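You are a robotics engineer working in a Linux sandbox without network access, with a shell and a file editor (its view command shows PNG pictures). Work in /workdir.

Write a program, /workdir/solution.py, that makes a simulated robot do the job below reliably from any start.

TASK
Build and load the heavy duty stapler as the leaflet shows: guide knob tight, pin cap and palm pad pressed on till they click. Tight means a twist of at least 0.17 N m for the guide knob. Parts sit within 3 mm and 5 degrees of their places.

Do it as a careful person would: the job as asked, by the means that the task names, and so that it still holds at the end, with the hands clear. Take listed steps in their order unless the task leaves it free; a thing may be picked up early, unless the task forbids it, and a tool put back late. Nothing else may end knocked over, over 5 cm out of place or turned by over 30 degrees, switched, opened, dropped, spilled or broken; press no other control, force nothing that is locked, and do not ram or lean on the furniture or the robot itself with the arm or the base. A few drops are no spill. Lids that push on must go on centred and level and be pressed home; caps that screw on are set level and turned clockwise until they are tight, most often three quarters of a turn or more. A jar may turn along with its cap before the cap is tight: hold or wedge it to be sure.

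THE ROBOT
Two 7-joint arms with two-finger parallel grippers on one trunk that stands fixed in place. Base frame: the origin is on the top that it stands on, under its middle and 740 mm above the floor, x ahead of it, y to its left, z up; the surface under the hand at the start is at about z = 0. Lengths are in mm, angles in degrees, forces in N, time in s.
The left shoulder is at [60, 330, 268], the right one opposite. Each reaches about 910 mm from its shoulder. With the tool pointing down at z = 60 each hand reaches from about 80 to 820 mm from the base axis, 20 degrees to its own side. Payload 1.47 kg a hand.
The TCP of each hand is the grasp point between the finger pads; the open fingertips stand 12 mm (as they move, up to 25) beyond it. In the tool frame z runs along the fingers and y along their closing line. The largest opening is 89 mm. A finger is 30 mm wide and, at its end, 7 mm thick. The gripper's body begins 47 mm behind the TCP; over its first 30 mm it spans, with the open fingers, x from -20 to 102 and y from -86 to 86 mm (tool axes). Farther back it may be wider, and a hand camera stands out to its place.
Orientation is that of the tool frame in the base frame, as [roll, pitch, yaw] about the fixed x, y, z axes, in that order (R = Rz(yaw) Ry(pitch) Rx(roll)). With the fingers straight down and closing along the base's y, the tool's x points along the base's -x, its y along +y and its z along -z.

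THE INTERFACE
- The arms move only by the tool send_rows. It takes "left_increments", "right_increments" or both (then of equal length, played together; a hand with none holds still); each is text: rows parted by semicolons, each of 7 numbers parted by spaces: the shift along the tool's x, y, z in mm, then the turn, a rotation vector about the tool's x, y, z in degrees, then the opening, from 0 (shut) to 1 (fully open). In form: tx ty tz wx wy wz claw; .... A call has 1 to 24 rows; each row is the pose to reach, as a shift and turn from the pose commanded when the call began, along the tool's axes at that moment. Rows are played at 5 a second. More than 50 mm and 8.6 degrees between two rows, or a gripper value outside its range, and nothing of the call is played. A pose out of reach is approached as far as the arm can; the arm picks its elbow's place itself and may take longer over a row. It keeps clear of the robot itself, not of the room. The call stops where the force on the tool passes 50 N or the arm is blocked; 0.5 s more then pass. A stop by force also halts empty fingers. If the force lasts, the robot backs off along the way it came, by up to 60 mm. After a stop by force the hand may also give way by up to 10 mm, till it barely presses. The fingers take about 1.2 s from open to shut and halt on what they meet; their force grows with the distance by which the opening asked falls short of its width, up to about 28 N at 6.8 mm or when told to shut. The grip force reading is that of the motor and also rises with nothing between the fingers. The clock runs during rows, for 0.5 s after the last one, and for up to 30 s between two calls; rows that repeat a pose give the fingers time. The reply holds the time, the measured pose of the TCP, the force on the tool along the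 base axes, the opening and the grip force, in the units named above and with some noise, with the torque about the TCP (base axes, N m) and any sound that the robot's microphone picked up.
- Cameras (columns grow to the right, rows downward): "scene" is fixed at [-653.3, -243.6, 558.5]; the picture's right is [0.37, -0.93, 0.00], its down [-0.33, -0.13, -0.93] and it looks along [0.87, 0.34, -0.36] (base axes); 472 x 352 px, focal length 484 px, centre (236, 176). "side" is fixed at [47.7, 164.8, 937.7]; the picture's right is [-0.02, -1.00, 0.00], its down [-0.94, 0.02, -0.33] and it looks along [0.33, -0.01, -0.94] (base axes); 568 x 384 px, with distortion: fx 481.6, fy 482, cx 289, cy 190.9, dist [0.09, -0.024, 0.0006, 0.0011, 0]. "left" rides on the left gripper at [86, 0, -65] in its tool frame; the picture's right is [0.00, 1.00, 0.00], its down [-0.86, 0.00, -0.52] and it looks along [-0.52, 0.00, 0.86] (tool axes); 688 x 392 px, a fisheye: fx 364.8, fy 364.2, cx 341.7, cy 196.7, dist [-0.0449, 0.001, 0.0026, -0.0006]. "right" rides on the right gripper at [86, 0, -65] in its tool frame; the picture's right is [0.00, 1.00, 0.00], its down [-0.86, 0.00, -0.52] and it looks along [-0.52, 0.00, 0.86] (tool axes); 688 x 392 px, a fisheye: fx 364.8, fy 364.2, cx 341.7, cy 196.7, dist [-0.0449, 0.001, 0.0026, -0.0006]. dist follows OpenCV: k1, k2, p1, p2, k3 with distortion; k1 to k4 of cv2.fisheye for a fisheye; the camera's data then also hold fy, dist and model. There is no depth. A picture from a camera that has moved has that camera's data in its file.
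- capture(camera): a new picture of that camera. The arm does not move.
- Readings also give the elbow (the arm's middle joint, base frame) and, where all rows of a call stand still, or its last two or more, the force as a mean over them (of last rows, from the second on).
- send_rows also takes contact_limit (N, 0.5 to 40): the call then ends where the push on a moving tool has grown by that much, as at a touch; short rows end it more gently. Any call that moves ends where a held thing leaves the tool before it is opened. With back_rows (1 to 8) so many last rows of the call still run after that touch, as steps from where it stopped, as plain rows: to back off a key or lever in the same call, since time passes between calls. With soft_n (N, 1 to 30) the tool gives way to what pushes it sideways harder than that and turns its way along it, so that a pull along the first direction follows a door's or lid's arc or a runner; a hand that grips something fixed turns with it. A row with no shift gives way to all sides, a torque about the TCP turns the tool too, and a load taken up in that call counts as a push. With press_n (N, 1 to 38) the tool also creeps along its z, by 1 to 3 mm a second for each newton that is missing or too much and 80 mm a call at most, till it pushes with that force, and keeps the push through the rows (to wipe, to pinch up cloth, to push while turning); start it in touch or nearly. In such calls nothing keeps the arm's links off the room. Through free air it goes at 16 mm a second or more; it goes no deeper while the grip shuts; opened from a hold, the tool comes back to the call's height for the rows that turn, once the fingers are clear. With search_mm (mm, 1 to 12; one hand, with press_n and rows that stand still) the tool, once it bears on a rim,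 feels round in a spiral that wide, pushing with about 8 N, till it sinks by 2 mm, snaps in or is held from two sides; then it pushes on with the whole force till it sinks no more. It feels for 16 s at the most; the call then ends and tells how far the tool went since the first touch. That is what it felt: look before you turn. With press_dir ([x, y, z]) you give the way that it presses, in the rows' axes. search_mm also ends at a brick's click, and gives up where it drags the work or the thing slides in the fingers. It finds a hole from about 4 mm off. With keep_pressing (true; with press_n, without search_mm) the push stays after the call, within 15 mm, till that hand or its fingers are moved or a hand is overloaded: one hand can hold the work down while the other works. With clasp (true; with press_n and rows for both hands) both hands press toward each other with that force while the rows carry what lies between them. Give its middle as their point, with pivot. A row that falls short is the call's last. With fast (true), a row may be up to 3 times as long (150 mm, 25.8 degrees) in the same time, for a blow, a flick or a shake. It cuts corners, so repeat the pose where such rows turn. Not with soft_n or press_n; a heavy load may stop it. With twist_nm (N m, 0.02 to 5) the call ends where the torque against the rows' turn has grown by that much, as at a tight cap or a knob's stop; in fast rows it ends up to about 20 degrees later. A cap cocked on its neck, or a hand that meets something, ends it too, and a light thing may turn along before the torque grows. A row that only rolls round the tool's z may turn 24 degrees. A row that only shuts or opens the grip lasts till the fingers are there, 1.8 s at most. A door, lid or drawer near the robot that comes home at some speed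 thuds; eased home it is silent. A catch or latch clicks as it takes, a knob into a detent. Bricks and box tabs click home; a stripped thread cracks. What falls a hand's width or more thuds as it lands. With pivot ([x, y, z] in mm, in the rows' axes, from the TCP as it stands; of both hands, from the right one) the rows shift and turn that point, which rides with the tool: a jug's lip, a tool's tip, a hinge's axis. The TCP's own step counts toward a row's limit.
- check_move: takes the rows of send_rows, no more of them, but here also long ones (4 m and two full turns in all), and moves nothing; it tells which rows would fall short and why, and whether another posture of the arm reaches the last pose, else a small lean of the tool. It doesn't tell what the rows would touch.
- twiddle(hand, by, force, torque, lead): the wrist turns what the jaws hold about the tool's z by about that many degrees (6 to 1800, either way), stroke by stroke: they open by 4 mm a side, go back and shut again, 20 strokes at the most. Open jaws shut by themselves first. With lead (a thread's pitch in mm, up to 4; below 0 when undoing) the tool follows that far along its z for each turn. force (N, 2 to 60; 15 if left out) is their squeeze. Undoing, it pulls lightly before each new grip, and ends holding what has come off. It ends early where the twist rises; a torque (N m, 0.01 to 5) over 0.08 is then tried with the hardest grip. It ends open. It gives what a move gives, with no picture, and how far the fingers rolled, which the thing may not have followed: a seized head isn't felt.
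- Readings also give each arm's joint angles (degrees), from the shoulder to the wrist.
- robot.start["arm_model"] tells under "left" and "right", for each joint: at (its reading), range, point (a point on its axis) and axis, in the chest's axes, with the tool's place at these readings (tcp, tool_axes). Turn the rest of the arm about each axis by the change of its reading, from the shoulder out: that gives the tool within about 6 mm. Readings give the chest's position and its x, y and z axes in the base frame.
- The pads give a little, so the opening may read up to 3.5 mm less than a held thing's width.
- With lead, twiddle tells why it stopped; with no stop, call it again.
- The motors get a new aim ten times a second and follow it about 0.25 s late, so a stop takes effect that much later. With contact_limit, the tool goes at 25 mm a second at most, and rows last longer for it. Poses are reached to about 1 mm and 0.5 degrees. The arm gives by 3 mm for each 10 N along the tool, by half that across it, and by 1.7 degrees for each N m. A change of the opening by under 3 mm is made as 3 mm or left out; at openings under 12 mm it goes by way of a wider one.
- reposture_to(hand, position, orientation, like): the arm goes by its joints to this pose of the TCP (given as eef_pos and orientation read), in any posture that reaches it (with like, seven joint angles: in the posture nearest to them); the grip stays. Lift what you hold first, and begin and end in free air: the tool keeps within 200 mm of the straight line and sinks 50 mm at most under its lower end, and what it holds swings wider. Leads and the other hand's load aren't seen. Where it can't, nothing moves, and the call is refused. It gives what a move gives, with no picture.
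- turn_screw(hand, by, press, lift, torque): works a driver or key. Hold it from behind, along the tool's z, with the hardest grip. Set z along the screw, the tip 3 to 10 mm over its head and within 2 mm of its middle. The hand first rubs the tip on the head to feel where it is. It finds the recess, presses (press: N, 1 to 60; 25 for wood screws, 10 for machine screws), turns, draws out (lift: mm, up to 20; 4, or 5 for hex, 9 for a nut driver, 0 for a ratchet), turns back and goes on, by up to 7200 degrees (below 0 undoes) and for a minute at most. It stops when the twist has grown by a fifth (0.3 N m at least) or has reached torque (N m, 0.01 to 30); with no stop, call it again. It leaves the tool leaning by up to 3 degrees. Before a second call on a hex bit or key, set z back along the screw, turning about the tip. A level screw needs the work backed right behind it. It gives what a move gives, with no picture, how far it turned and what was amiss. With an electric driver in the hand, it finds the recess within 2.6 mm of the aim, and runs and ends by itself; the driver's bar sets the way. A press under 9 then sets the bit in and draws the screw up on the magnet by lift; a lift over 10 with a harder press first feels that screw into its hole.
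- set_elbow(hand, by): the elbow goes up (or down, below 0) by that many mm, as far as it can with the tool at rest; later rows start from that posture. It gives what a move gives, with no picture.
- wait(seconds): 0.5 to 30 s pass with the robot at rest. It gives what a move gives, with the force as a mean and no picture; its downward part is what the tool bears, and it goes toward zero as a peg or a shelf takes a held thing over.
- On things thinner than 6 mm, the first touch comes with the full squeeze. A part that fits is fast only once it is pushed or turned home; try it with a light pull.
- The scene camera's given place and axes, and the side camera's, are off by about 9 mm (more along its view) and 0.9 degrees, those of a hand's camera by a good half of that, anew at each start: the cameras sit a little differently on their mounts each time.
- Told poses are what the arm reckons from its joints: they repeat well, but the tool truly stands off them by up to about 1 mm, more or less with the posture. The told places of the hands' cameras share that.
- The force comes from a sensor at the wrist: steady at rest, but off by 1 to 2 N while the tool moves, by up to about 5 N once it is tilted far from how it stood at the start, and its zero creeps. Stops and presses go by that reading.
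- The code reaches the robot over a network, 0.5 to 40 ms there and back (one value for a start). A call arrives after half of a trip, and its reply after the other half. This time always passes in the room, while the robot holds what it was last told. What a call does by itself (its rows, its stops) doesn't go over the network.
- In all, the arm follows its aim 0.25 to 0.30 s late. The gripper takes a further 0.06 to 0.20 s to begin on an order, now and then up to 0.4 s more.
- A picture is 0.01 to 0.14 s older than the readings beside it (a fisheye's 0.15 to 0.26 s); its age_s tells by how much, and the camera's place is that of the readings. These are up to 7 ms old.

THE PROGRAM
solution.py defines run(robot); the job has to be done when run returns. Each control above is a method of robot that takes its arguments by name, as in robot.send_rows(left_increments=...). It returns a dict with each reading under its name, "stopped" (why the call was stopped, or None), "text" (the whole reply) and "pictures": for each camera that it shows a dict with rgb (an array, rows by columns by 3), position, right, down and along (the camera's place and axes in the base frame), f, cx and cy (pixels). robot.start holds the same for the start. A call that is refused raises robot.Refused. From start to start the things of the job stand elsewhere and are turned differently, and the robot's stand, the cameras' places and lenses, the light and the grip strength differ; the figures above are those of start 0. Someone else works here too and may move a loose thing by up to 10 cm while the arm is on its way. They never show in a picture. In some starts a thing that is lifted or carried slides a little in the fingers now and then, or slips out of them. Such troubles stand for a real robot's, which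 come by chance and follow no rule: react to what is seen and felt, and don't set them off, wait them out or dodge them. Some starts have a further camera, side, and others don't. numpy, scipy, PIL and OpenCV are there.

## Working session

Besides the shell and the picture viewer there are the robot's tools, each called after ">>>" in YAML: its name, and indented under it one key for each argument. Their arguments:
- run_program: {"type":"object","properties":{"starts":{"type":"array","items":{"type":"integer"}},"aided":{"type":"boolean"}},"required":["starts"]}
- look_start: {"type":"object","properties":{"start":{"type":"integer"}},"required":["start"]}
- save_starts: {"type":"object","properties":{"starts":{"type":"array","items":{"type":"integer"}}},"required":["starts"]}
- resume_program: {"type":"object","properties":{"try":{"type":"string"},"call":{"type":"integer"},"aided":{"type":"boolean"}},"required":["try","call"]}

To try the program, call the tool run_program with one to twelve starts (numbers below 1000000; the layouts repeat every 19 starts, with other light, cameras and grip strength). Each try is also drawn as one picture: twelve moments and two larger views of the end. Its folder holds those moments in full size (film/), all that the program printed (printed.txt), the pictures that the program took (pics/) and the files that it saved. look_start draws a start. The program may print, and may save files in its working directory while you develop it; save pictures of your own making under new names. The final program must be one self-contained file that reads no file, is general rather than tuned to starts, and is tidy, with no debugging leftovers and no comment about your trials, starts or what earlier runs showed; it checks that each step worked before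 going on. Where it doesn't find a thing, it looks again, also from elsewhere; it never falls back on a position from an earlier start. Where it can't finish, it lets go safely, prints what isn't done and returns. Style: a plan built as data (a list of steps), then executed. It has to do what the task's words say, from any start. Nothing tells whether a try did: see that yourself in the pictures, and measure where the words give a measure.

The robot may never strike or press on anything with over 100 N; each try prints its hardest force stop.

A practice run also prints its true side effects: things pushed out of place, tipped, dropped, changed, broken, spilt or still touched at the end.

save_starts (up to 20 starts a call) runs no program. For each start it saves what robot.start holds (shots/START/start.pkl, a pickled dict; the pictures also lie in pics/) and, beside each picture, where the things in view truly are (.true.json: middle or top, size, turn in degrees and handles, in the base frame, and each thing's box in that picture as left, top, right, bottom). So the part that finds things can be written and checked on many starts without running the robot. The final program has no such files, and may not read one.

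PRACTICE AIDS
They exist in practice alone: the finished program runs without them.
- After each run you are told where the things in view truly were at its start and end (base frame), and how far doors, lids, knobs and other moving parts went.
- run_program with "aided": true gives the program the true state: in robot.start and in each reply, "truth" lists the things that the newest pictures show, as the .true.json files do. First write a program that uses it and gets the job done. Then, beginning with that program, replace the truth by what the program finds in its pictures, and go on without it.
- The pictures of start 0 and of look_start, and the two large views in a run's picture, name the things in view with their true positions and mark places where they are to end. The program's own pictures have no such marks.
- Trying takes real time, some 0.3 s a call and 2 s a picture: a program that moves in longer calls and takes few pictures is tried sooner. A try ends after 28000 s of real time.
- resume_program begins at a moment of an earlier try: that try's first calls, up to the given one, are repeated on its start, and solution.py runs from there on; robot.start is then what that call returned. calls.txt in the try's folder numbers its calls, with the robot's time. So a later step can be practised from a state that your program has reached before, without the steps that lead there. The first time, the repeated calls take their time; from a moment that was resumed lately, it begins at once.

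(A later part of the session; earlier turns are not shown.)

```bash
cd /workdir && for r in runs/032* runs/031*; do awk '/STEP 4 /{f=1} /STEP 5 /{f=0} f' $r/log.txt | grep "examine magazine" | sed 's/.*examine magazine//; s/  */ /g; s/\[[^]]*\] \[[^]]*\]//; s/err\[\([^]]*\)\]/e[\1]/; s/tilt 0.0//; s/HOME.*\]/H/' | tr '\n' '|' | cut -c1-260; echo; done; for r in runs/032*; do awk '/STEP 9 /{f=1} /STEP 10 /{f=0} f' $r/log.txt | grep "examine hinge.*HOME" | awk '{printf $7" "}'; done
```

```text
 0.98  e[ 0.3 -0.4 -0.7]  | 0.72  e[ 1.1 -0.5 -0.2]  H 0.1|

 1.02  e[ 0.2 0.4 -0.3]  | 0.79  e[ 0.3 0.5 -0.3]  H 0.1|

 0.99  e[ 0.2 0.3 -0.5]  | 0.75  e[ 0.4 0.7 -0.7]  H 0.2|

 0.98  e[ 0.3 -0.3 0. ]  | 0.79  e[ 1.1 0.2 -0.4]  H 0.2|


 0.97  e[ 0.9 0.6 -0.8]  | 0.70  e[ 1.1 0.8 -0.8]  H 0.2|

 1.04  e[-0. -0.1 -0.3]  | 0.87  e[ 0.3 -0.5 -0.5]  H 0.1|

 1.01  e[ 0.5 0. -0.4]  | 0.80  e[ 0.4 0.4 -0.8]  H 0.1|

 1.04  e[-0. -0.5 -0.5]  | 0.83  e[-0.1 -0.6 -0.5]  H 0.2|

 1.02  e[ 0. 0.1 -0.3]  | 0.80  e[ 0.2 -0.3 -0.5]  H 0.1|

 1.06  e[ 0.1 -0.8 -0.3]  | 0.83  e[-0. -1.4 -0.1]  H 0.4|

 0.93  e[ 0.3 -0.4 -0.3]  | 0.75  e[ 0.7 -0.2 -0.8]  H 0.0|

 0.99  e[-0. 0. -0.3]  | 0.90  e[ 0.4 0.5 -0.5] tilt 90/90 | 0.91  e[ 0.6 0.3 -0.5] tilt 90/90 | 0.91  e[ 0.3 -0.5 -0.1] tilt 90/90 | 0.91  e[ 0.2 -0.4 -0.2] tilt 90/90 | 0.91  e[ 0.2 -0.3 -0.5] tilt 90/90 | 0.89  e[ 0.1 -0.7 -0.1] tilt 90/90 | 0.90  e[ 0.5 0.

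 0.75  e[ 0. -0.5 -6.7] tilt 180/0 |

 1.00  e[ 0.3 -0.4 -0.3]  | 0.90  e[ 0.7 -0.6 -0.2] tilt 2/2 H 2.5| 0.96  e[ 0.5 -0.7 -0. ] tilt 2/2 H 2.5| 0.95  e[ 0.5 -0.7 -0. ] tilt 2/2 H 2.5| 0.96  e[0.6 0.5 0.1] tilt 2/2 | 0.87  e[ 0.8 -0.6 -0.1] tilt 3/2 H 2.5| 0.95  e[ 0.8 -0.7 0. ] tilt 3/2 H 2.5| 0

 1.01  e[ 0.3 -0.6 -0.3]  | 0.40  e[ 0. -1.7 10.2] tilt 0/5 H 0.1| 0.40  e[ 0.1 -1.8 9.9] tilt 0/5 H 0.1| 1.02  e[ 0.2 -0.1 -0.7] tilt 5/5 H 5.4| 1.01  e[ 0.3 -0.2 -0.7] tilt 5/5 H 5.4| 0.41  e[ 0.4 -1.8 8.9] tilt 0/5 H 0.2| 0.97  e[ 0.5 -0.4 -0.6] tilt 5/5 H 


 0.98  e[ 0.3 -0.1 -0.2]  | 0.75  e[ 1.1 0.3 -0.6]  H 0.1| 0.74  e[0.7 0. 0.2]  H 0.1|

 0.74  e[-0.2 0.4 -7. ] tilt 180/0 | 0.93  e[ 0.2 -1.3 0.1] tilt 2/2 | 1.01  e[-0.9 -0.3 -0.3] tilt 10/10 | 1.01  e[-0.8 -0.5 0.1] tilt 10/10 | 0.83  e[-0.6 0.1 -0.7]  H 0.1|

 1.02  e[-0.3 0.9 -0.3]  | 0.76  e[ 0. 0.8 -0.6]  H 0.2|

 0.70  e[ 0.1 -3.1 -7.1] tilt 180/0 | 0.98  e[0.5 0.9 0.2] tilt 2/2 | 0.81  e[ 0.4 0.8 -0.6]  H 0.1|

 1.00  e[-0.1 0.1 -0.4]  | 0.77  e[ 0.2 -0.2 -0.5]  H 0.5| 0.77  e[-0.2 -0.8 0.1]  H 0.5|

 1.03  e[ 0.3 -0. -0.4]  | 0.91  e[ 0.3 -0.8 -0.1] tilt 90/90 | 0.91  e[ 0.3 -0.4 -0.3] tilt 90/90 | 0.58  e[ 7.5 -0.5 -5.6] tilt 90/2 | 0.95  e[ 0.6 -0.1 0.1] tilt 2/2 | 0.98  e[ 0.6 -0. 0.4] tilt 2/2 | 0.94  e[ 0.6 0.2 -0.4] tilt 2/2 H 2.5| 0.99  e[ 0.5 0.2 

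 0.76  e[ 0.5 0.2 -7.1] tilt 180/0 | 0.94  e[ 0.5 -0.4 -0.5] tilt 2/2 | 0.98  e[-0. -0.6 -0.1] tilt 2/2 H 2.6| 1.01  e[ 0.1 -0.5 -0.3] tilt 2/2 H 2.6| 0.96  e[ 0.8 -0.2 -0.7] tilt 2/2 | 0.94  e[ 0.3 -0.7 -0.2] tilt 2/2 H 2.3| 0.98  e[ 0.4 -0.8 -0.3] tilt 2/2 H

0.62 0.68 0.82 0.81 0.68 0.56 0.57 0.60 0.55 0.57 0.64 0.62 0.58 0.58 
```

```bash
cd /workdir && du -sh runs && ls runs | tail -50 && wc -l src/*.py && cat dev/go.sh dev/build.sh
```

```text
3.2G	runs
021_start5
022_start5
023_start5
024_start5
025_start5
026_start16
026_start5
027_start16
027_start5
028_start5
029_start0
029_start1
029_start10
029_start16
029_start2
029_start3
029_start4
029_start7
030_start16
031_start11
031_start12
031_start13
031_start14
031_start15
031_start17
031_start18
031_start3
031_start6
031_start7
031_start8
031_start9
032_start1140
032_start1167
032_start1187
032_start1208
032_start1229
032_start1249
032_start1269
032_start1285
032_start1294
032_start1321
032_start1331
032_start1367
033_start1167
034_start1167
035_start1167
036_start1167
037_start1167
038_start1167
039_start1167
   98 src/10_math.py
  277 src/20_shapes.py
  210 src/30_hand.py
  260 src/40_view.py
  213 src/45_find.py
  142 src/50_grasp.py
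  183 src/60_scene.py
  405 src/70_job.py
   51 src/90_plan.py
 1839 total
#!/bin/bash
# go.sh [RUN_S STEP [STOP]]
cd /workdir; bash dev/build.sh dev/h.py $HOOK
if [ -n "$2" ]; then sed -i "s/^RESUME = None  #R/RESUME = ('${1/_/_start}', $2)/" solution.py; grep "STEP $2 " runs/${1/_/_start}/log.txt; fi
if [ -n "$3" ]; then sed -i "s/^STOP = None/STOP = $3/" solution.py; fi
python3 -c "import solution"
#!/bin/bash
# usage: build.sh [dev file appended]
cd /workdir; cat src/*.py > sol.py; cat sol.py "$@" > solution.py; python3 -c "import ast;ast.parse(open('solution.py').read())"
```

```bash
cd /workdir && cat src/70_job.py src/90_plan.py
```

```text
# ---------------------------------------------------------------- the work

PARKED = TO_BENCH @ shift(200, -200, 420) @ downward(180)
SHUT_HAND = Shape([Solid(hand_skin(0, 0))], spacing=50.0)
CHEEKS = Pinch((0, 118, 70), X, 46.4, (12,), (0,), lean=20)
TIGHT, FIRM_TWIST = 0.17, 0.24
HARDEST_PRESS = 43.0
MOST_TROUBLES = 8


@dataclass(eq=False)
class Step:
    """One part's way into the stapler.

    home: its pose in the frame of the thing that it goes `on`.  way: the offsets from there that it passes, up to
    where it comes to rest under a light push.  key: its point that most needs to be in place.
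    loose: how many of the parts just before it can still be knocked out of their places.
    """
    name: str
    shape: Shape
    pinches: list
    on: str
    home: np.ndarray
    way: list
    actions: list
    key: tuple = (0, 0, 0)
    loose: int = 1


class Job:
    """The hands, what they know of the scene, and the actions that the steps are made of."""

    def __init__(self, robot, plan):
        readings = dict(robot.start)
        self.hand, self.helper = Hand(robot, "left", readings), Hand(robot, "right", readings)
        self.scene = Scene(self.hand, {step.name: step.shape for step in plan})
        self.plan, self.fastened, self.failed_grips = plan, set(), []
        self.grasp, self.source, self.backing = None, None, None

    def home(self, step):
        return self.scene.places[step.on] @ step.home

    def waypoints(self, step):
        """The places that the part passes, and at last its home."""
        return apply(self.scene.places[step.on], step.home[:3, 3] + np.array([*step.way, (0, 0, 0)]))

    def on_its_way(self, step, place, first):
        """Whether a part at that pose is lined up between one of its waypoints and its home."""
        points = self.waypoints(step)
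        return (norm(np.linspace(points[first], points[-1], 40) - place[:3, 3], axis=1).min() < 3
                and step.shape.apart(place, self.home(step))[1] < 10)

    def held(self):
        return self.hand.pose @ inv(self.grasp.tool)

    def is_fast(self, step):
        """Whether the held part may already be screwed or clicked on."""
        return any(step.way[-1]) and self.on_its_way(step, self.held(), -2)

    def carry(self, step, place):
        load = apply(inv(self.grasp.tool), step.shape.skin[::5])
        self.hand.travel(place @ self.grasp.tool, self.scene.bodies(), load)

    def square_base(self, step):
        """If the base has been shifted from its place between the boards, draw it back by the hinge's cheeks."""
        hand, scene = self.hand, self.scene
        base = scene.places["base"]
        stand = pose((scene.places["small board"] + scene.places["long board"])[:3, 3] / 2 + (20, 22, 0))
        if np.all(np.less(apart(base, stand), (35, 12))) or "hinge pin" in scene.fitted:
            return
        grasp = Planner(hand.arm, BASE, base, scene.bodies("base"), []).best([CHEEKS], stand[None])
        if not grasp:
            return
        hand.grip(grasp.opening)
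        hand.travel(shift(z=35) @ base @ grasp.tool, scene.bodies())
        if not hand.move(base @ grasp.tool, contact_limit=5):
            raise Trouble("the fingers met something")
        hand.grip(0)
        hand.move(stand @ grasp.tool, pace=5, contact_limit=25)
        scene.move_base(on_table(hand.pose @ inv(grasp.tool)))
        hand.grip(grasp.opening)
        hand.move(shift(z=40) @ hand.pose, pace=10)
        scene.inspect(ALL_SIDES[:2])

    def pick(self, step, grasp):
        hand, scene = self.hand, self.scene
        tool = scene.places[step.name] @ grasp.tool
        hand.grip(grasp.opening)
        hand.travel(pose(35 * way_out(tool)) @ tool, scene.bodies())
        if scene.search(step.name, [scene.picture()]).judge(scene.places[step.name], LEVEL / 3)[0] < 0.2:
            raise Trouble("it is no longer where it was")
        self.failed_grips.append(tool)
        hand.move(tool, contact_limit=5)
        if apart(hand.pose, tool)[0] > 2.5:
            raise Trouble("the fingers met something")
        hand.grip(0)
        if hand.width < 4 or (abs(hand.width - grasp.width) > 3 and not grasp.rough):
            raise Trouble("the fingers did not close on it")
        miss = step_between(inv(grasp.tool), inv(hand.pose) @ scene.places.pop(step.name))
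        grasp.tool = inv(nudged(inv(grasp.tool), miss * (1, 0, 1, 0, 1, 0)))
        self.grasp, hand.held_width = grasp, hand.width
        self.source = self.held()
        if not self.is_fast(step):
            self.withdraw(step)
        self.failed_grips = []

    def withdraw(self, step):
        """Draw the held part up from where it is, or back along its way."""
        hand, points = self.hand, self.waypoints(step)
        back = points[-3] - self.held()[:3, 3] if self.on_its_way(step, self.held(), -3) else np.zeros(3)
        if not hand.move(pose(back) @ hand.pose, pose(back + 20 * Z) @ hand.pose, contact_limit=9):
            raise Trouble("it does not come free")

    def set_down(self, step, place):
        self.carry(step, shift(z=20) @ place)
        self.hand.weigh()
        self.hand.move(shift(z=-3) @ place @ self.grasp.tool, pace=2.5, contact_limit=3)
        self.let_go(step)

    def planner(self, step):
        scene = self.scene
        scene.locate(step.name)
        return Planner(self.hand.arm, step.shape, scene.places[step.name], scene.bodies(step.name), self.failed_grips)

    def put_aside(self, step, planner, must_turn=False):
        grasp = planner.to_table(step.pinches, must_turn) or planner.to_table(planner.rough_pinches(), must_turn)
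        if not grasp:
            self.failed_grips = []
            raise Trouble("there is no room to take it")
        self.pick(step, grasp)
        self.set_down(step, grasp.goal)

    def take(self, step):
        """Pick the part up so that it can be fitted; one that lies wrong for that is first turned up on the table."""
        helper = [(SHUT_HAND, self.behind_pin())] if Job.back_pin in step.actions else []
        for turns in range(6):
            planner = self.planner(step)
            goals = self.scene.places[step.on] @ pose(step.way[-1]) @ step.home @ planner.twins
            grasp = planner.best(step.pinches, goals, more=helper)
            if grasp:
                return self.pick(step, grasp)
            self.put_aside(step, planner, must_turn=turns > 0)
        raise Trouble("it does not stay the right way up")

    def look_at_load(self, step):
        """See how the part sits in the fingers now; tells how far it has slid."""
        view = self.scene.picture().among(self.scene.bodies())
        before = self.held()
        mark, place = find_in_fingers(step.shape, before, view)
        if mark < 0.1:
            raise Trouble("it sits askew in the fingers")
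        self.grasp.tool = inv(place) @ self.hand.pose
        return apart(before, place)[0]

    def advance(self, step, goal, way, to_rest):
        """Bring the held part along `way` to the goal, feeling round for the opening if it catches.

        Gives the side offset at which it got there.
        """
        hand = self.hand

        def short():
            return (goal - self.held())[:3, 3] @ way

        def go(offset, **limits):
            tool = pose(offset) @ goal @ self.grasp.tool
            return hand.move(tool, pace=np.clip(apart(hand.pose, tool)[0] / 8, 1, 2.5), **limits)

        rings = [apply(swing(Z, way) @ turn(a * Z), r * Y) for r, n in ((1.2, 6), (2.4, 10)) for a in np.arange(n) * 360 / n]
        offset, offsets, nearest = np.zeros(3), [], np.inf
        while True:
            if go(offset + 5 * to_rest * way, contact_limit=4) and to_rest and hand.wrench[:3] @ way > -1.5:
                raise Trouble("there is nothing for it to rest on")
            if short() > 1.8 and (nearest == np.inf or step.shape.long):
                self.look_at_load(step)
            if short() < 1.8:
                return offset
            if short() < nearest - 1.5:
                nearest, offsets = short(), [offset + ring for ring in rings]
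                if not step.shape.long and press({hand: way}, 7, lambda: short() < max(1.8, nearest - 2.5)):
                    offset = (self.held() - goal)[:3, 3] + short() * way
                    continue
                press({hand: way}, 0)
            hand.move(pose((short() - nearest - 3) * way) @ hand.pose)
            if not offsets or not go(offsets[0] - (nearest + 3) * way, contact_limit=4):
                raise Trouble(f"it catches {nearest:.0f} mm short")
            offset = offsets.pop(0)

    def line_up(self, step):
        """Carry the held part to where its way begins."""
        if not self.is_fast(step):
            self.carry(step, pose(self.waypoints(step)[0], self.grasp.goal[:3, :3]))

    def seat(self, step):
        """Bring the held part along its way to where it rests."""
        if self.is_fast(step):
            return self.hand.weigh()
        points, axes, offset = self.waypoints(step)[:-1], self.grasp.goal[:3, :3], np.zeros(3)
        if self.look_at_load(step) > 1:
            self.hand.move(pose(points[0], axes) @ self.grasp.tool)
        self.hand.weigh()
        for k, point in enumerate(points[1:], 1):
            offset += self.advance(step, pose(point + offset, axes), unit(point - points[k - 1]), k == len(points) - 1)

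    def let_go(self, step):
        hand = self.hand
        press({hand: -Z}, 0)
        self.scene.places[step.name] = self.held()
        hand.grip(self.grasp.width + 6)
        self.grasp = None
        hand.move(pose(40 * way_out(hand.pose)) @ hand.pose, pace=10)

    def screw_tight(self, step):
        """Turn the held knob clockwise, stroke by stroke, till it takes a firm twist."""
        hand = self.hand

        def roll(degrees, pace=23, **limits):
            angles = np.linspace(0, degrees, int(abs(degrees) / pace) + 2)[1:]
            return hand.nudge(*(np.r_[0, 0, 0, a * hand.pose[:3, 2]] for a in [*angles, degrees, degrees]), **limits)

        for _ in range(30):
            press({hand: -Z}, 4)
            if not roll(np.clip(hand.joints[6] + 100, 20, 180), twist_nm=0.1):
                twists = []
                while len(twists) < 6 or (len(twists) < 24 and 0.06 < np.mean(twists[-6:]) < FIRM_TWIST):
                    roll(2)
                    twists.append(-hand.wrench[3:] @ hand.pose[:3, 2])
                if np.mean(twists[-6:]) > TIGHT + 0.02:
                    self.fastened.add(step.name)
                    return roll(-1)
            hand.grip(self.grasp.width + 10)
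            roll(-np.clip(80 - hand.joints[6], 20, 180))
            centre = self.waypoints(step)[-1] + (reach_of(self.grasp.width) + 3.5) * Z
            hand.move(pose(centre) @ downward(heading(hand.pose[:, 0])))
            hand.weigh()
            hand.grip(0)
            hand.held_width = self.grasp.width
        raise Trouble("it does not get tight")

    def behind_pin(self):
        places = self.scene.places
        return fingertip_pose(apply(places["hinge pin"], PIN.high * Z), -places["base"][:3, 0], downward(320, -45))

    def back_pin(self, step):
        """Set the other hand's shut fingers against the pin's head."""
        base, helper, tool = self.scene.places["base"], self.helper, self.behind_pin()
        self.backing = pose(14 * base[:3, 0] + 160 * Z) @ tool
        joints = helper.arm.posture(self.backing)
        if joints is None:
            raise Trouble("the right hand cannot reach the pin")
        helper.grip(0)
        helper.reposture(self.backing, joints)
        helper.move(shift(z=-120) @ self.backing)
        helper.move(shift(z=-160) @ self.backing, contact_limit=5)
        helper.weigh()
        helper.move(pose(-6 * base[:3, 0]) @ tool, pace=2, contact_limit=3)
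        if apart(helper.pose, tool)[0] > 5:
            raise Trouble("the right hand did not find the pin's head")

    def stand_back(self, step=None):
        if self.backing is not None:
            backing, self.backing = self.backing, None
            self.helper.move(pose(14 * self.scene.places["base"][:3, 0]) @ self.helper.pose, backing)
        self.helper.reposture(PARKED, self.helper.arm.posture(PARKED))

    def press_home(self, step):
        """Press on the part's top with shut fingers till it clicks."""
        hand = self.hand
        home = self.home(step)
        way, top = -home[:3, 2], self.waypoints(step)[-2] + step.shape.high[2] * home[:3, 2]
        tool = fingertip_pose(top, way, self.scene.places["base"] @ downward(180, -40 if way[2] > -0.5 else 0))
        hand.grip(0)
        hand.travel(pose(30 * Z - 12 * way) @ tool, self.scene.bodies())
        hand.move(pose(-12 * way) @ tool, contact_limit=5)
        hand.weigh()
        hand.move(pose(4 * way) @ tool, pace=2, contact_limit=3)
        pushes = {hand: way} | ({} if self.backing is None else {self.helper: -way})
        if not hand.heard_click:
            press(pushes, HARDEST_PRESS, lambda: hand.heard_click or (hand.pose - tool)[:3, 3] @ way > 7)
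        if hand.heard_click:
            self.fastened.add(step.name)
        press(pushes, 0)
        hand.move(pose(-12 * way) @ hand.pose, pose(40 * Z - 12 * way) @ hand.pose, pace=10)
        if step.name not in self.fastened:
            raise Trouble("it did not click")

    def measure(self, step, views):
        """Measure a part that should be at home, unless it is loose and shows better near by; gives the mark."""
        scene = self.scene
        home = scene.places[step.name] = self.home(step)
        search = scene.search(step.name, views)
        there = max((search.judge(home, leeway) for leeway in (LEVEL, FREE)), key=mark_of)
        elsewhere = there if step.name in self.fastened else scene.examine(step.name, views)
        mark, scene.places[step.name] = elsewhere if elsewhere[0] > max(there[0] + 0.08, SURE) else there
        return mark

    def is_home(self, step):
        place, home = self.scene.places[step.name], self.home(step)
        distance, tilt = step.shape.apart(place, home)
        return (max(distance, norm(apply(place, step.key) - apply(home, step.key))) < 2.8 and tilt < 5
                and (step.name in self.fastened or not any(step.way[-1])))

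    def shows_home(self, step, views):
        needed = FAINT if step.name in self.fastened else GOOD if step.shape.long else LIKELY
        return self.measure(step, views) > needed and self.is_home(step)

    def inspect(self, step, spots):
        """Close views of these spots of the stapler, in which the thing that the part goes on is measured."""
        scene = self.scene
        views = scene.inspect(spots)
        if step.on != "base":
            scene.places[step.on] = scene.search(step.on, views).judge(scene.places[step.on], FREE)[1]
        return views

    def check(self, step):
        """See that the part is at home."""
        spots = apply(inv(self.scene.places["base"]) @ self.home(step), step.shape.spots)
        if not self.shows_home(step, self.inspect(step, [(spot, 180) for spot in spots])):
            raise Trouble("it is not seen in its place")
        self.scene.fitted.append(step.name)

    def uncover(self, step):
        """Take a long part off the stapler, since it hides what is under it."""
        if step.shape.long and self.scene.places.get(step.name, np.eye(4))[2, 3] > 55:
            self.put_aside(step, self.planner(step))

    def review(self, step):
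        """Look the stapler over before a step goes on: an earlier part that has left its place must be fitted anew."""
        views, k = self.inspect(step, ALL_SIDES), self.plan.index(step)
        for earlier in self.plan[max(k - step.loose, 0):k]:
            mark = self.measure(earlier, views)
            if earlier.name in self.scene.fitted and (mark < -0.05 or (mark > LIKELY and not self.is_home(earlier))):
                self.uncover(step)
                self.scene.fitted.remove(earlier.name)
                raise Trouble(f"the {earlier.name} has left its place")
        return views

    def take_stock(self, step):
        """After a trouble, find the part and see how things stand; it may be at home after all."""
        if step.name in self.fastened:
            return self.check(step)
        self.scene.locate(step.name)
        if not self.is_home(step):
            self.uncover(step)
        views = self.review(step)
        if apart(self.scene.places[step.name], self.home(step))[0] < 5 and self.shows_home(step, views):
            self.scene.fitted.append(step.name)

    def recover(self, step):
        """Get both hands empty and clear; a held part goes back to where it was taken from."""
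        hand = self.hand
        if hand.heard_click and Job.press_home in step.actions:
            self.fastened.add(step.name)
        if self.backing is not None:
            self.stand_back()
        if self.grasp and not hand.held_width and not step.shape.long and self.on_its_way(step, self.held(), 0):
            self.scene.places[step.name] = self.home(step)
        if self.grasp and hand.held_width:
            try:
                if not self.is_fast(step):
                    self.withdraw(step)
                    self.set_down(step, self.source)
            except Trouble as trouble:
                print(f"{step.name}: {trouble}")
            if self.grasp and hand.held_width:
                self.let_go(step)
        self.grasp = None
        hand.grip(max(hand.opening, hand.width + 6))
        hand.move(pose(30 * way_out(hand.pose)) @ hand.pose, pace=10)

    def steps_left(self):
        return [step for step in self.plan if step.name not in self.scene.fitted]

    def work(self):
        """Carry out the steps in their order; after a trouble, get clear, take stock and go on from there."""
        troubles, upset = [], None
        while self.steps_left():
            step = self.steps_left()[0]
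            try:
                if upset:
                    self.recover(upset)
                    if troubles.count(step) >= MOST_TROUBLES:
                        return
                    upset = None
                    if troubles.count(step) % 2 == 0:
                        self.scene.survey()
                    self.take_stock(step)
                else:
                    for action in [Job.square_base, *step.actions, Job.check]:
                        action(self, step)
            except Trouble as trouble:
                print(f"{step.name}: {trouble}")
                upset = upset or step
                troubles.append(step)
                if troubles.count(step) > MOST_TROUBLES + 1:
                    return


def fingertip_pose(point, way, orientation):
    """The pose, so turned, at which the shut fingers' foremost edge along `way` is at that point."""
    corners = np.vstack([solid.corners for solid in fingers(0).solids if solid.paint]) @ orientation[:3, :3].T
    ahead = corners @ way
    return pose(point - corners[ahead > ahead.max() - 0.6].mean(0), orientation[:3, :3])


# ---------------------------------------------------------------- the plan

LAY_IN = [Job.take, Job.line_up, Job.seat, Job.let_go]
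STRIP_PINCHES = [Pinch((0, 0, 5), X, 13, (3.5,)), Pinch((0, 0, 0), Y, 45, (4, 1, -2, -4))]
STRIP_WAY = [(0, 2.5, 36), (0, 2.5, 4), (0, 0, 4), (0, 0, 0)]

PLAN = [
    Step("anvil", ANVIL, [Pinch((0, 0, 0), Y, 26, (3, 1.5, 0)), Pinch((0, 0, 0), X, 36, (3, 1.5, 0))],
         "base", shift(0, -124, 23), [(0, 0, 22), (0, 0, 0)], LAY_IN),
    Step("paper guide", GUIDE, [Pinch((0, 0, -4), X, 80, (4, 1)), Pinch((0, 0, -2), Y, 28, (1.8,), (0, -26, 26))],
         "base", shift(0, -78, 23), [(0, 0, 30), (0, 0, 0)], LAY_IN),
    Step("guide knob", KNOB, [Pinch((0, 0, 7), X, 25.4, (9, 5, 2), (0,), lean=0), Pinch((0, 0, 7), X, 25.4, (5, 2, 0), lean=-1)],
         "base", shift(0, -78, 35), [(0, 0, 25), (0, 0, 6)],
         [Job.take, Job.line_up, Job.seat, Job.screw_tight, Job.let_go]),
    Step("return spring", SPRING, [Pinch((0, 0, 6), X, 18, (7, 4))],
         "base", shift(0, -51, 36), [(0, 0, 30), (0, 0, 0)], LAY_IN, loose=0),
    Step("magazine", MAGAZINE,
         [Pinch((0, y, -3.5), X, 22, (6, 3, 0)) for y in (0, -35, 35, -70, 70)]
         + [Pinch((0, -128.2, 10), Y, 13.5, (9, 5), lean=-1), Pinch((0, 0, -3.5), Z, 13, (8, 4, 0, -4), lean=-1, ahead=X)],
         "base", shift(0, 0, 64), [(0, -1.5, 40), (0, -1.5, 15), (0, -1.5, 5), (0, 0, 5), (0, 0, 0)], LAY_IN,
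         key=(0, 118, 4)),
    Step("front strip", STRIP, STRIP_PINCHES, "magazine", shift(0, -98.2, 3), STRIP_WAY, LAY_IN),
    Step("rear strip", STRIP, STRIP_PINCHES, "magazine", shift(0, -52.8, 3), STRIP_WAY, LAY_IN, loose=2),
    Step("pusher", PUSHER, [Pinch((0, -21, 5), X, 13, (3.5,)), Pinch((0, 0, -4.5), Y, 72, (4, 1, -2))],
         "magazine", shift(0, 6.2, 3.5), [(0, 2.5, 34), (0, 2.5, 14), (0, 0, 14), (0, 0, 0)], LAY_IN, loose=3),
    Step("lever", LEVER,
         [Pinch((0, y, 7 - 0.1 * y), X, 33, (8, 5, 2)) for y in (0, -40, 40, -75)]
         + [Pinch((0, y, 7.2 - 0.1 * y), unit((0, 0.1, 1)), width, (4, 0, -4), (0,), lean=20, ahead=side * X)
            for y, width in ((17, 14.5), (-55, 15)) for side in SIDES]
         + [Pinch((0, -27, -12), Y, 12, (14, 8, 0), lean=-1), Pinch((0, 120, -20), Y, 35, (14, 8, 0), lean=-1)],
         "base", shift(0, -2.5, 89), [(0, 0, 42), (0, 0, 11), (0, 0, 0)], [Job.review, *LAY_IN],
         key=(0, 120.5, -21), loose=4),
    Step("hinge pin", PIN, [Pinch((0, 0, 28.5), X, 18.6, (8, 5), (12,), lean=20, ahead=Y),
                            Pinch((0, 0, 2), X, 7.6, (3, 1.5), lean=-1)],
         "base", pose(HINGE + 1.6 * X) @ turn(90 * Y), [(68, 0, 30), (68, 0, 0), (0, 0, 0)], LAY_IN),
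    Step("pin cap", CAP, [Pinch((0, 0, 2), X, 20, (5,), (10, -10, 0), lean=90),
                          Pinch((0, 0, 0), X, 20, (4, 1), lean=-1)],
         "base", pose(HINGE - 31.5 * X) @ turn(-90 * Y), [(-22, 0, 25), (-22, 0, 0), (-1.8, 0, 0)],
         [Job.take, Job.line_up, Job.back_pin, Job.seat, Job.let_go, Job.press_home, Job.stand_back]),
    Step("palm pad", PAD, [Pinch((0, 0, -2.5), X, 38, (3, 1.5))],
         "lever", shift(0, -117, 32.5), [(0, 0, 24), (0, 0, 2)], [Job.review, *LAY_IN, Job.press_home], loose=0),
]


def run(robot):
    job = Job(robot, PLAN)
    job.stand_back()
    job.work()
    left = ", ".join(step.name for step in job.steps_left())
    print(f"Not done: {left}" if left else "The stapler is built and loaded.")
```

```bash
cd /workdir && du -sh runs/* | sort -h | tail -30; ls runs/032_start1167 | head -40; cat dev/h.py
```

```text
16M	runs/039_start1167
18M	runs/031_start8
18M	runs/031_start9
19M	runs/031_start11
19M	runs/031_start14
20M	runs/031_start13
21M	runs/027_start16
25M	runs/029_start3
33M	runs/031_start12
38M	runs/038_start1167
40M	runs/029_start7
41M	runs/031_start3
42M	runs/031_start18
42M	runs/031_start6
43M	runs/031_start7
101M	runs/036_start1167
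103M	runs/034_start1167
147M	runs/032_start1294
151M	runs/032_start1367
162M	runs/032_start1269
165M	runs/032_start1140
173M	runs/032_start1229
173M	runs/032_start1321
176M	runs/031_start17
191M	runs/032_start1187
192M	runs/032_start1331
210M	runs/032_start1208
227M	runs/032_start1167
251M	runs/032_start1249
269M	runs/032_start1285
calls.txt
chunk_0000.pkl
chunk_0040.pkl
chunk_0080.pkl
chunk_0120.pkl
chunk_0160.pkl
chunk_0200.pkl
chunk_0240.pkl
chunk_0280.pkl
film
film.png
log.pkl
log.txt
mycalls.txt
pics
printed.txt
solution.py
state_0.pkl
state_1.pkl
state_10.pkl
state_2.pkl
state_3.pkl
state_4.pkl
state_5.pkl
state_6.pkl
state_7.pkl
state_8.pkl
state_9.pkl

# ======== dev harness
import pickle, time, traceback, os, builtins
np.set_printoptions(suppress=True, precision=1, linewidth=200)
cv2.setNumThreads(1)
import ctypes
    for fn in ('scipy_openblas_set_num_threads64_', 'scipy_openblas_set_num_threads', 'openblas_set_num_threads', 'openblas_set_num_threads64_'):
        if hasattr(ctypes.CDLL(lib), fn): getattr(ctypes.CDLL(lib), fn)(1)
RESUME = None  #R
STOP = None
TN = {'stapler base':'base','staple magazine':'magazine','sprung pusher':'pusher','stapler lever':'lever','copper staple strip':'strip','stapler leaflet':'leaflet','small parts board':'small board','long parts board':'long board'}
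class Proxy:
    def __init__(s, r): s.r, s.n, s.start, s.Refused, s.truth, s.t, s.pic = r, 0, dict(r.start), r.Refused, [], 0, 0
    def __getattr__(s, k):
        def f(**a):
            r = getattr(s.r, k)(**a); s.n += 1; s.t = r.get('time_s', s.t)
            if k == 'capture': s.truth = r.get('truth') or []
            else:
                g = lambda h: '%s f%s t%s w%.1f' % (apply(TO_BENCH, r[h+'_eef_pos']), apply(TO_BENCH, r.get(h+'_mean force', r[h+'_ft_force'])), (apply(TO_BENCH, r[h+'_torque'])*100).round(), r[h+'_gripper_width'])
                o = {x: y for x, y in a.items() if 'increments' not in x and x not in ('position', 'orientation', 'like')}
                CL.write('%d t%.0f %s %s %s j%s %s %s %s\n' % (s.n, s.t, k[:6], o or '', g('left'), np.round(r['left_joint angles']).astype(int), 'R ' + g('right') if 'right_increments' in a else '', str(r['stopped'] or '')[:60], r.get('heard', ''))); CL.flush()
                if 'heard' in r: L('heard', r['heard'])
            return r
        return f
def L(*a): builtins.print('#%d t%.0f p%d' % (PX.n, PX.t, len(PICS)), *a, file=LG, flush=True)
def print(*a):
    if 'TEST' not in str(a): builtins.print('#%d' % PX.n, *a)
    L('PRINT', *a)
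def terr(name, P):
    ts = [t for t in PX.truth if TN.get(t['name'], t['name']) in name]
    if not ts: return ''
    t = min(ts, key=lambda t: norm(apply(TO_BENCH, t['centre']) - P[:3, 3])); d = P[:3, 3] - apply(TO_BENCH, t['centre']) + (42*Z if name == 'base' else 0)
    return 'err%s tilt %.0f/%d' % (d, angle(P[:3, 2], Z), t['tilt'])
def after(cls, name, f):
    g = getattr(cls, name)
    def w(s, *a, **k):
        r = g(s, *a, **k); f(s, r, *a); return r
    setattr(cls, name, w); return w
def ori(T): return 'f%d l%d' % (heading(T[:3, 0]) % 360, round(angle(T[:3, 2], -Z)*np.sign(T[2, 0] + 1e-3)))
def run(robot):
    global PX, LG, CL, PICS
    PX = Proxy(robot); LG = open('log.txt', 'w'); CL = open('mycalls.txt', 'w'); PICS = []; t0 = time.time(); first = 0
    if RESUME:
        st = pickle.load(open('/workdir/runs/%s/state_%d.pkl' % RESUME, 'rb')); PX.start = st['start'] | PX.start; PX.start['pictures'] = st['start']['pictures']; PX.n = st['n']; first = RESUME[1]
    job = Job(PX, PLAN); sc = job.scene; cur = ['']
    after(Scene, 'picture', lambda s, v: PICS.append(dict(png=cv2.imencode('.png', v.rgb)[1], tool=v.tool, width=s.hand.width, truth=PX.truth, step=cur[0], by=[f.name for f in traceback.extract_stack()][-12:-2], places=dict(s.places), mount=s.camera.mount, grasp=job.grasp and job.grasp.tool)))
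    def ex(s, r, name, views):
        step = [x for x in PLAN if x.name == name][0]; agreement(step.shape, r[1], s.search(name, views).views); H = s.places.get(step.on, np.eye(4)) @ step.home
        L('examine', name, '%.2f' % r[0], (agreement.last*100).round(), r[1][:3, 3], terr(name, r[1]), 'HOME %s %.1f' % ((r[1]-H)[:3, 3] @ s.places['base'][:3, :3], step.shape.apart(r[1], H)[1]) if norm((r[1]-H)[:3, 3]) < 25 else '')
    after(Scene, 'examine', ex)
    after(Job, 'measure', lambda s, m, step, v: None if m > .5 and s.is_home(step) else L('measure', step.name, '%.2f' % m, s.is_home(step), 'key', apply(sc.places[step.name], step.key) - apply(s.home(step), step.key)))
    after(Scene, 'comb', lambda s, r, name: L('comb', s.places[name][:3, 3]))
    after(Scene, 'move_base', lambda s, r, P: L('base %.2f %.2f %.2f yaw %.2f' % (*P[:3, 3], heading(P[:, 0])), terr('base', P)))
    after(Scene, 'survey', lambda s, r: L('survey missing', [n for n in s.shapes if n not in s.places], 'cpu %.0f' % time.process_time()))
    after(Planner, 'best', lambda s, g, *a: L('grasp', g and 'c%d w%d/%d %s>%s' % (g.cost, g.width, g.opening, ori(s.place @ g.tool), ori(g.goal @ g.tool))))
    after(Job, 'advance', lambda s, r, step, goal, way, *a: L('advance off', r, 'at', (s.held()-goal)[:3, 3] @ sc.places['base'][:3, :3]))
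    after(Job, 'look_at_load', lambda s, r, step: L('load slid %.1f' % r, terr(step.name, s.held()), 'w%.1f' % s.hand.width))
    if 'hook' in globals(): hook(job)
    def dump():
        pickle.dump(dict(start=PX.start, table=sc.camera.table, mount=sc.camera.mount), open('log.pkl', 'wb'))
        for k in range(0, len(PICS), 40):
            if PICS[min(k + 39, len(PICS) - 1)] is not None: pickle.dump(PICS[k:k + 40], open('chunk_%04d.pkl' % k, 'wb'))
            if k + 40 <= len(PICS): PICS[k:k + 40] = [None] * 40
    try:
        if RESUME: sc.places, sc.fitted, sc.surveys, sc.camera.mount, sc.camera.table = st['scene']
        else: job.stand_back()
        job.plan = PLAN[:STOP]; globals()['MOST_TROUBLES'] = 5; job.fastened = set(sc.fitted)
        def left(s, r):
            if r and r[0].name != cur[0]:
                k = PLAN.index(r[0]); cur[0] = r[0].name; L('STEP', k, cur[0]); dump()
                pickle.dump(dict(start=PX.start, n=PX.n, scene=(sc.places, sc.fitted, sc.surveys, sc.camera.mount, sc.camera.table)), open('state_%d.pkl' % k, 'wb'))
        after(Job, 'steps_left', left)
        while True:
            job.work()
            if not job.steps_left(): print('ALL DONE'); break
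            bad = job.steps_left()[0]; print('FAILED', bad.name)
            if 'hook' not in globals() or bad.shape.long or bad.name in ('hinge pin', 'paper guide'): break
            job.plan.remove(bad)
    except Exception: print(traceback.format_exc()[-900:])
    dump()
    print('t%.0f pics %d real %.0f cpu %.0f' % (PX.t, len(PICS), time.time()-t0, time.process_time()))
```

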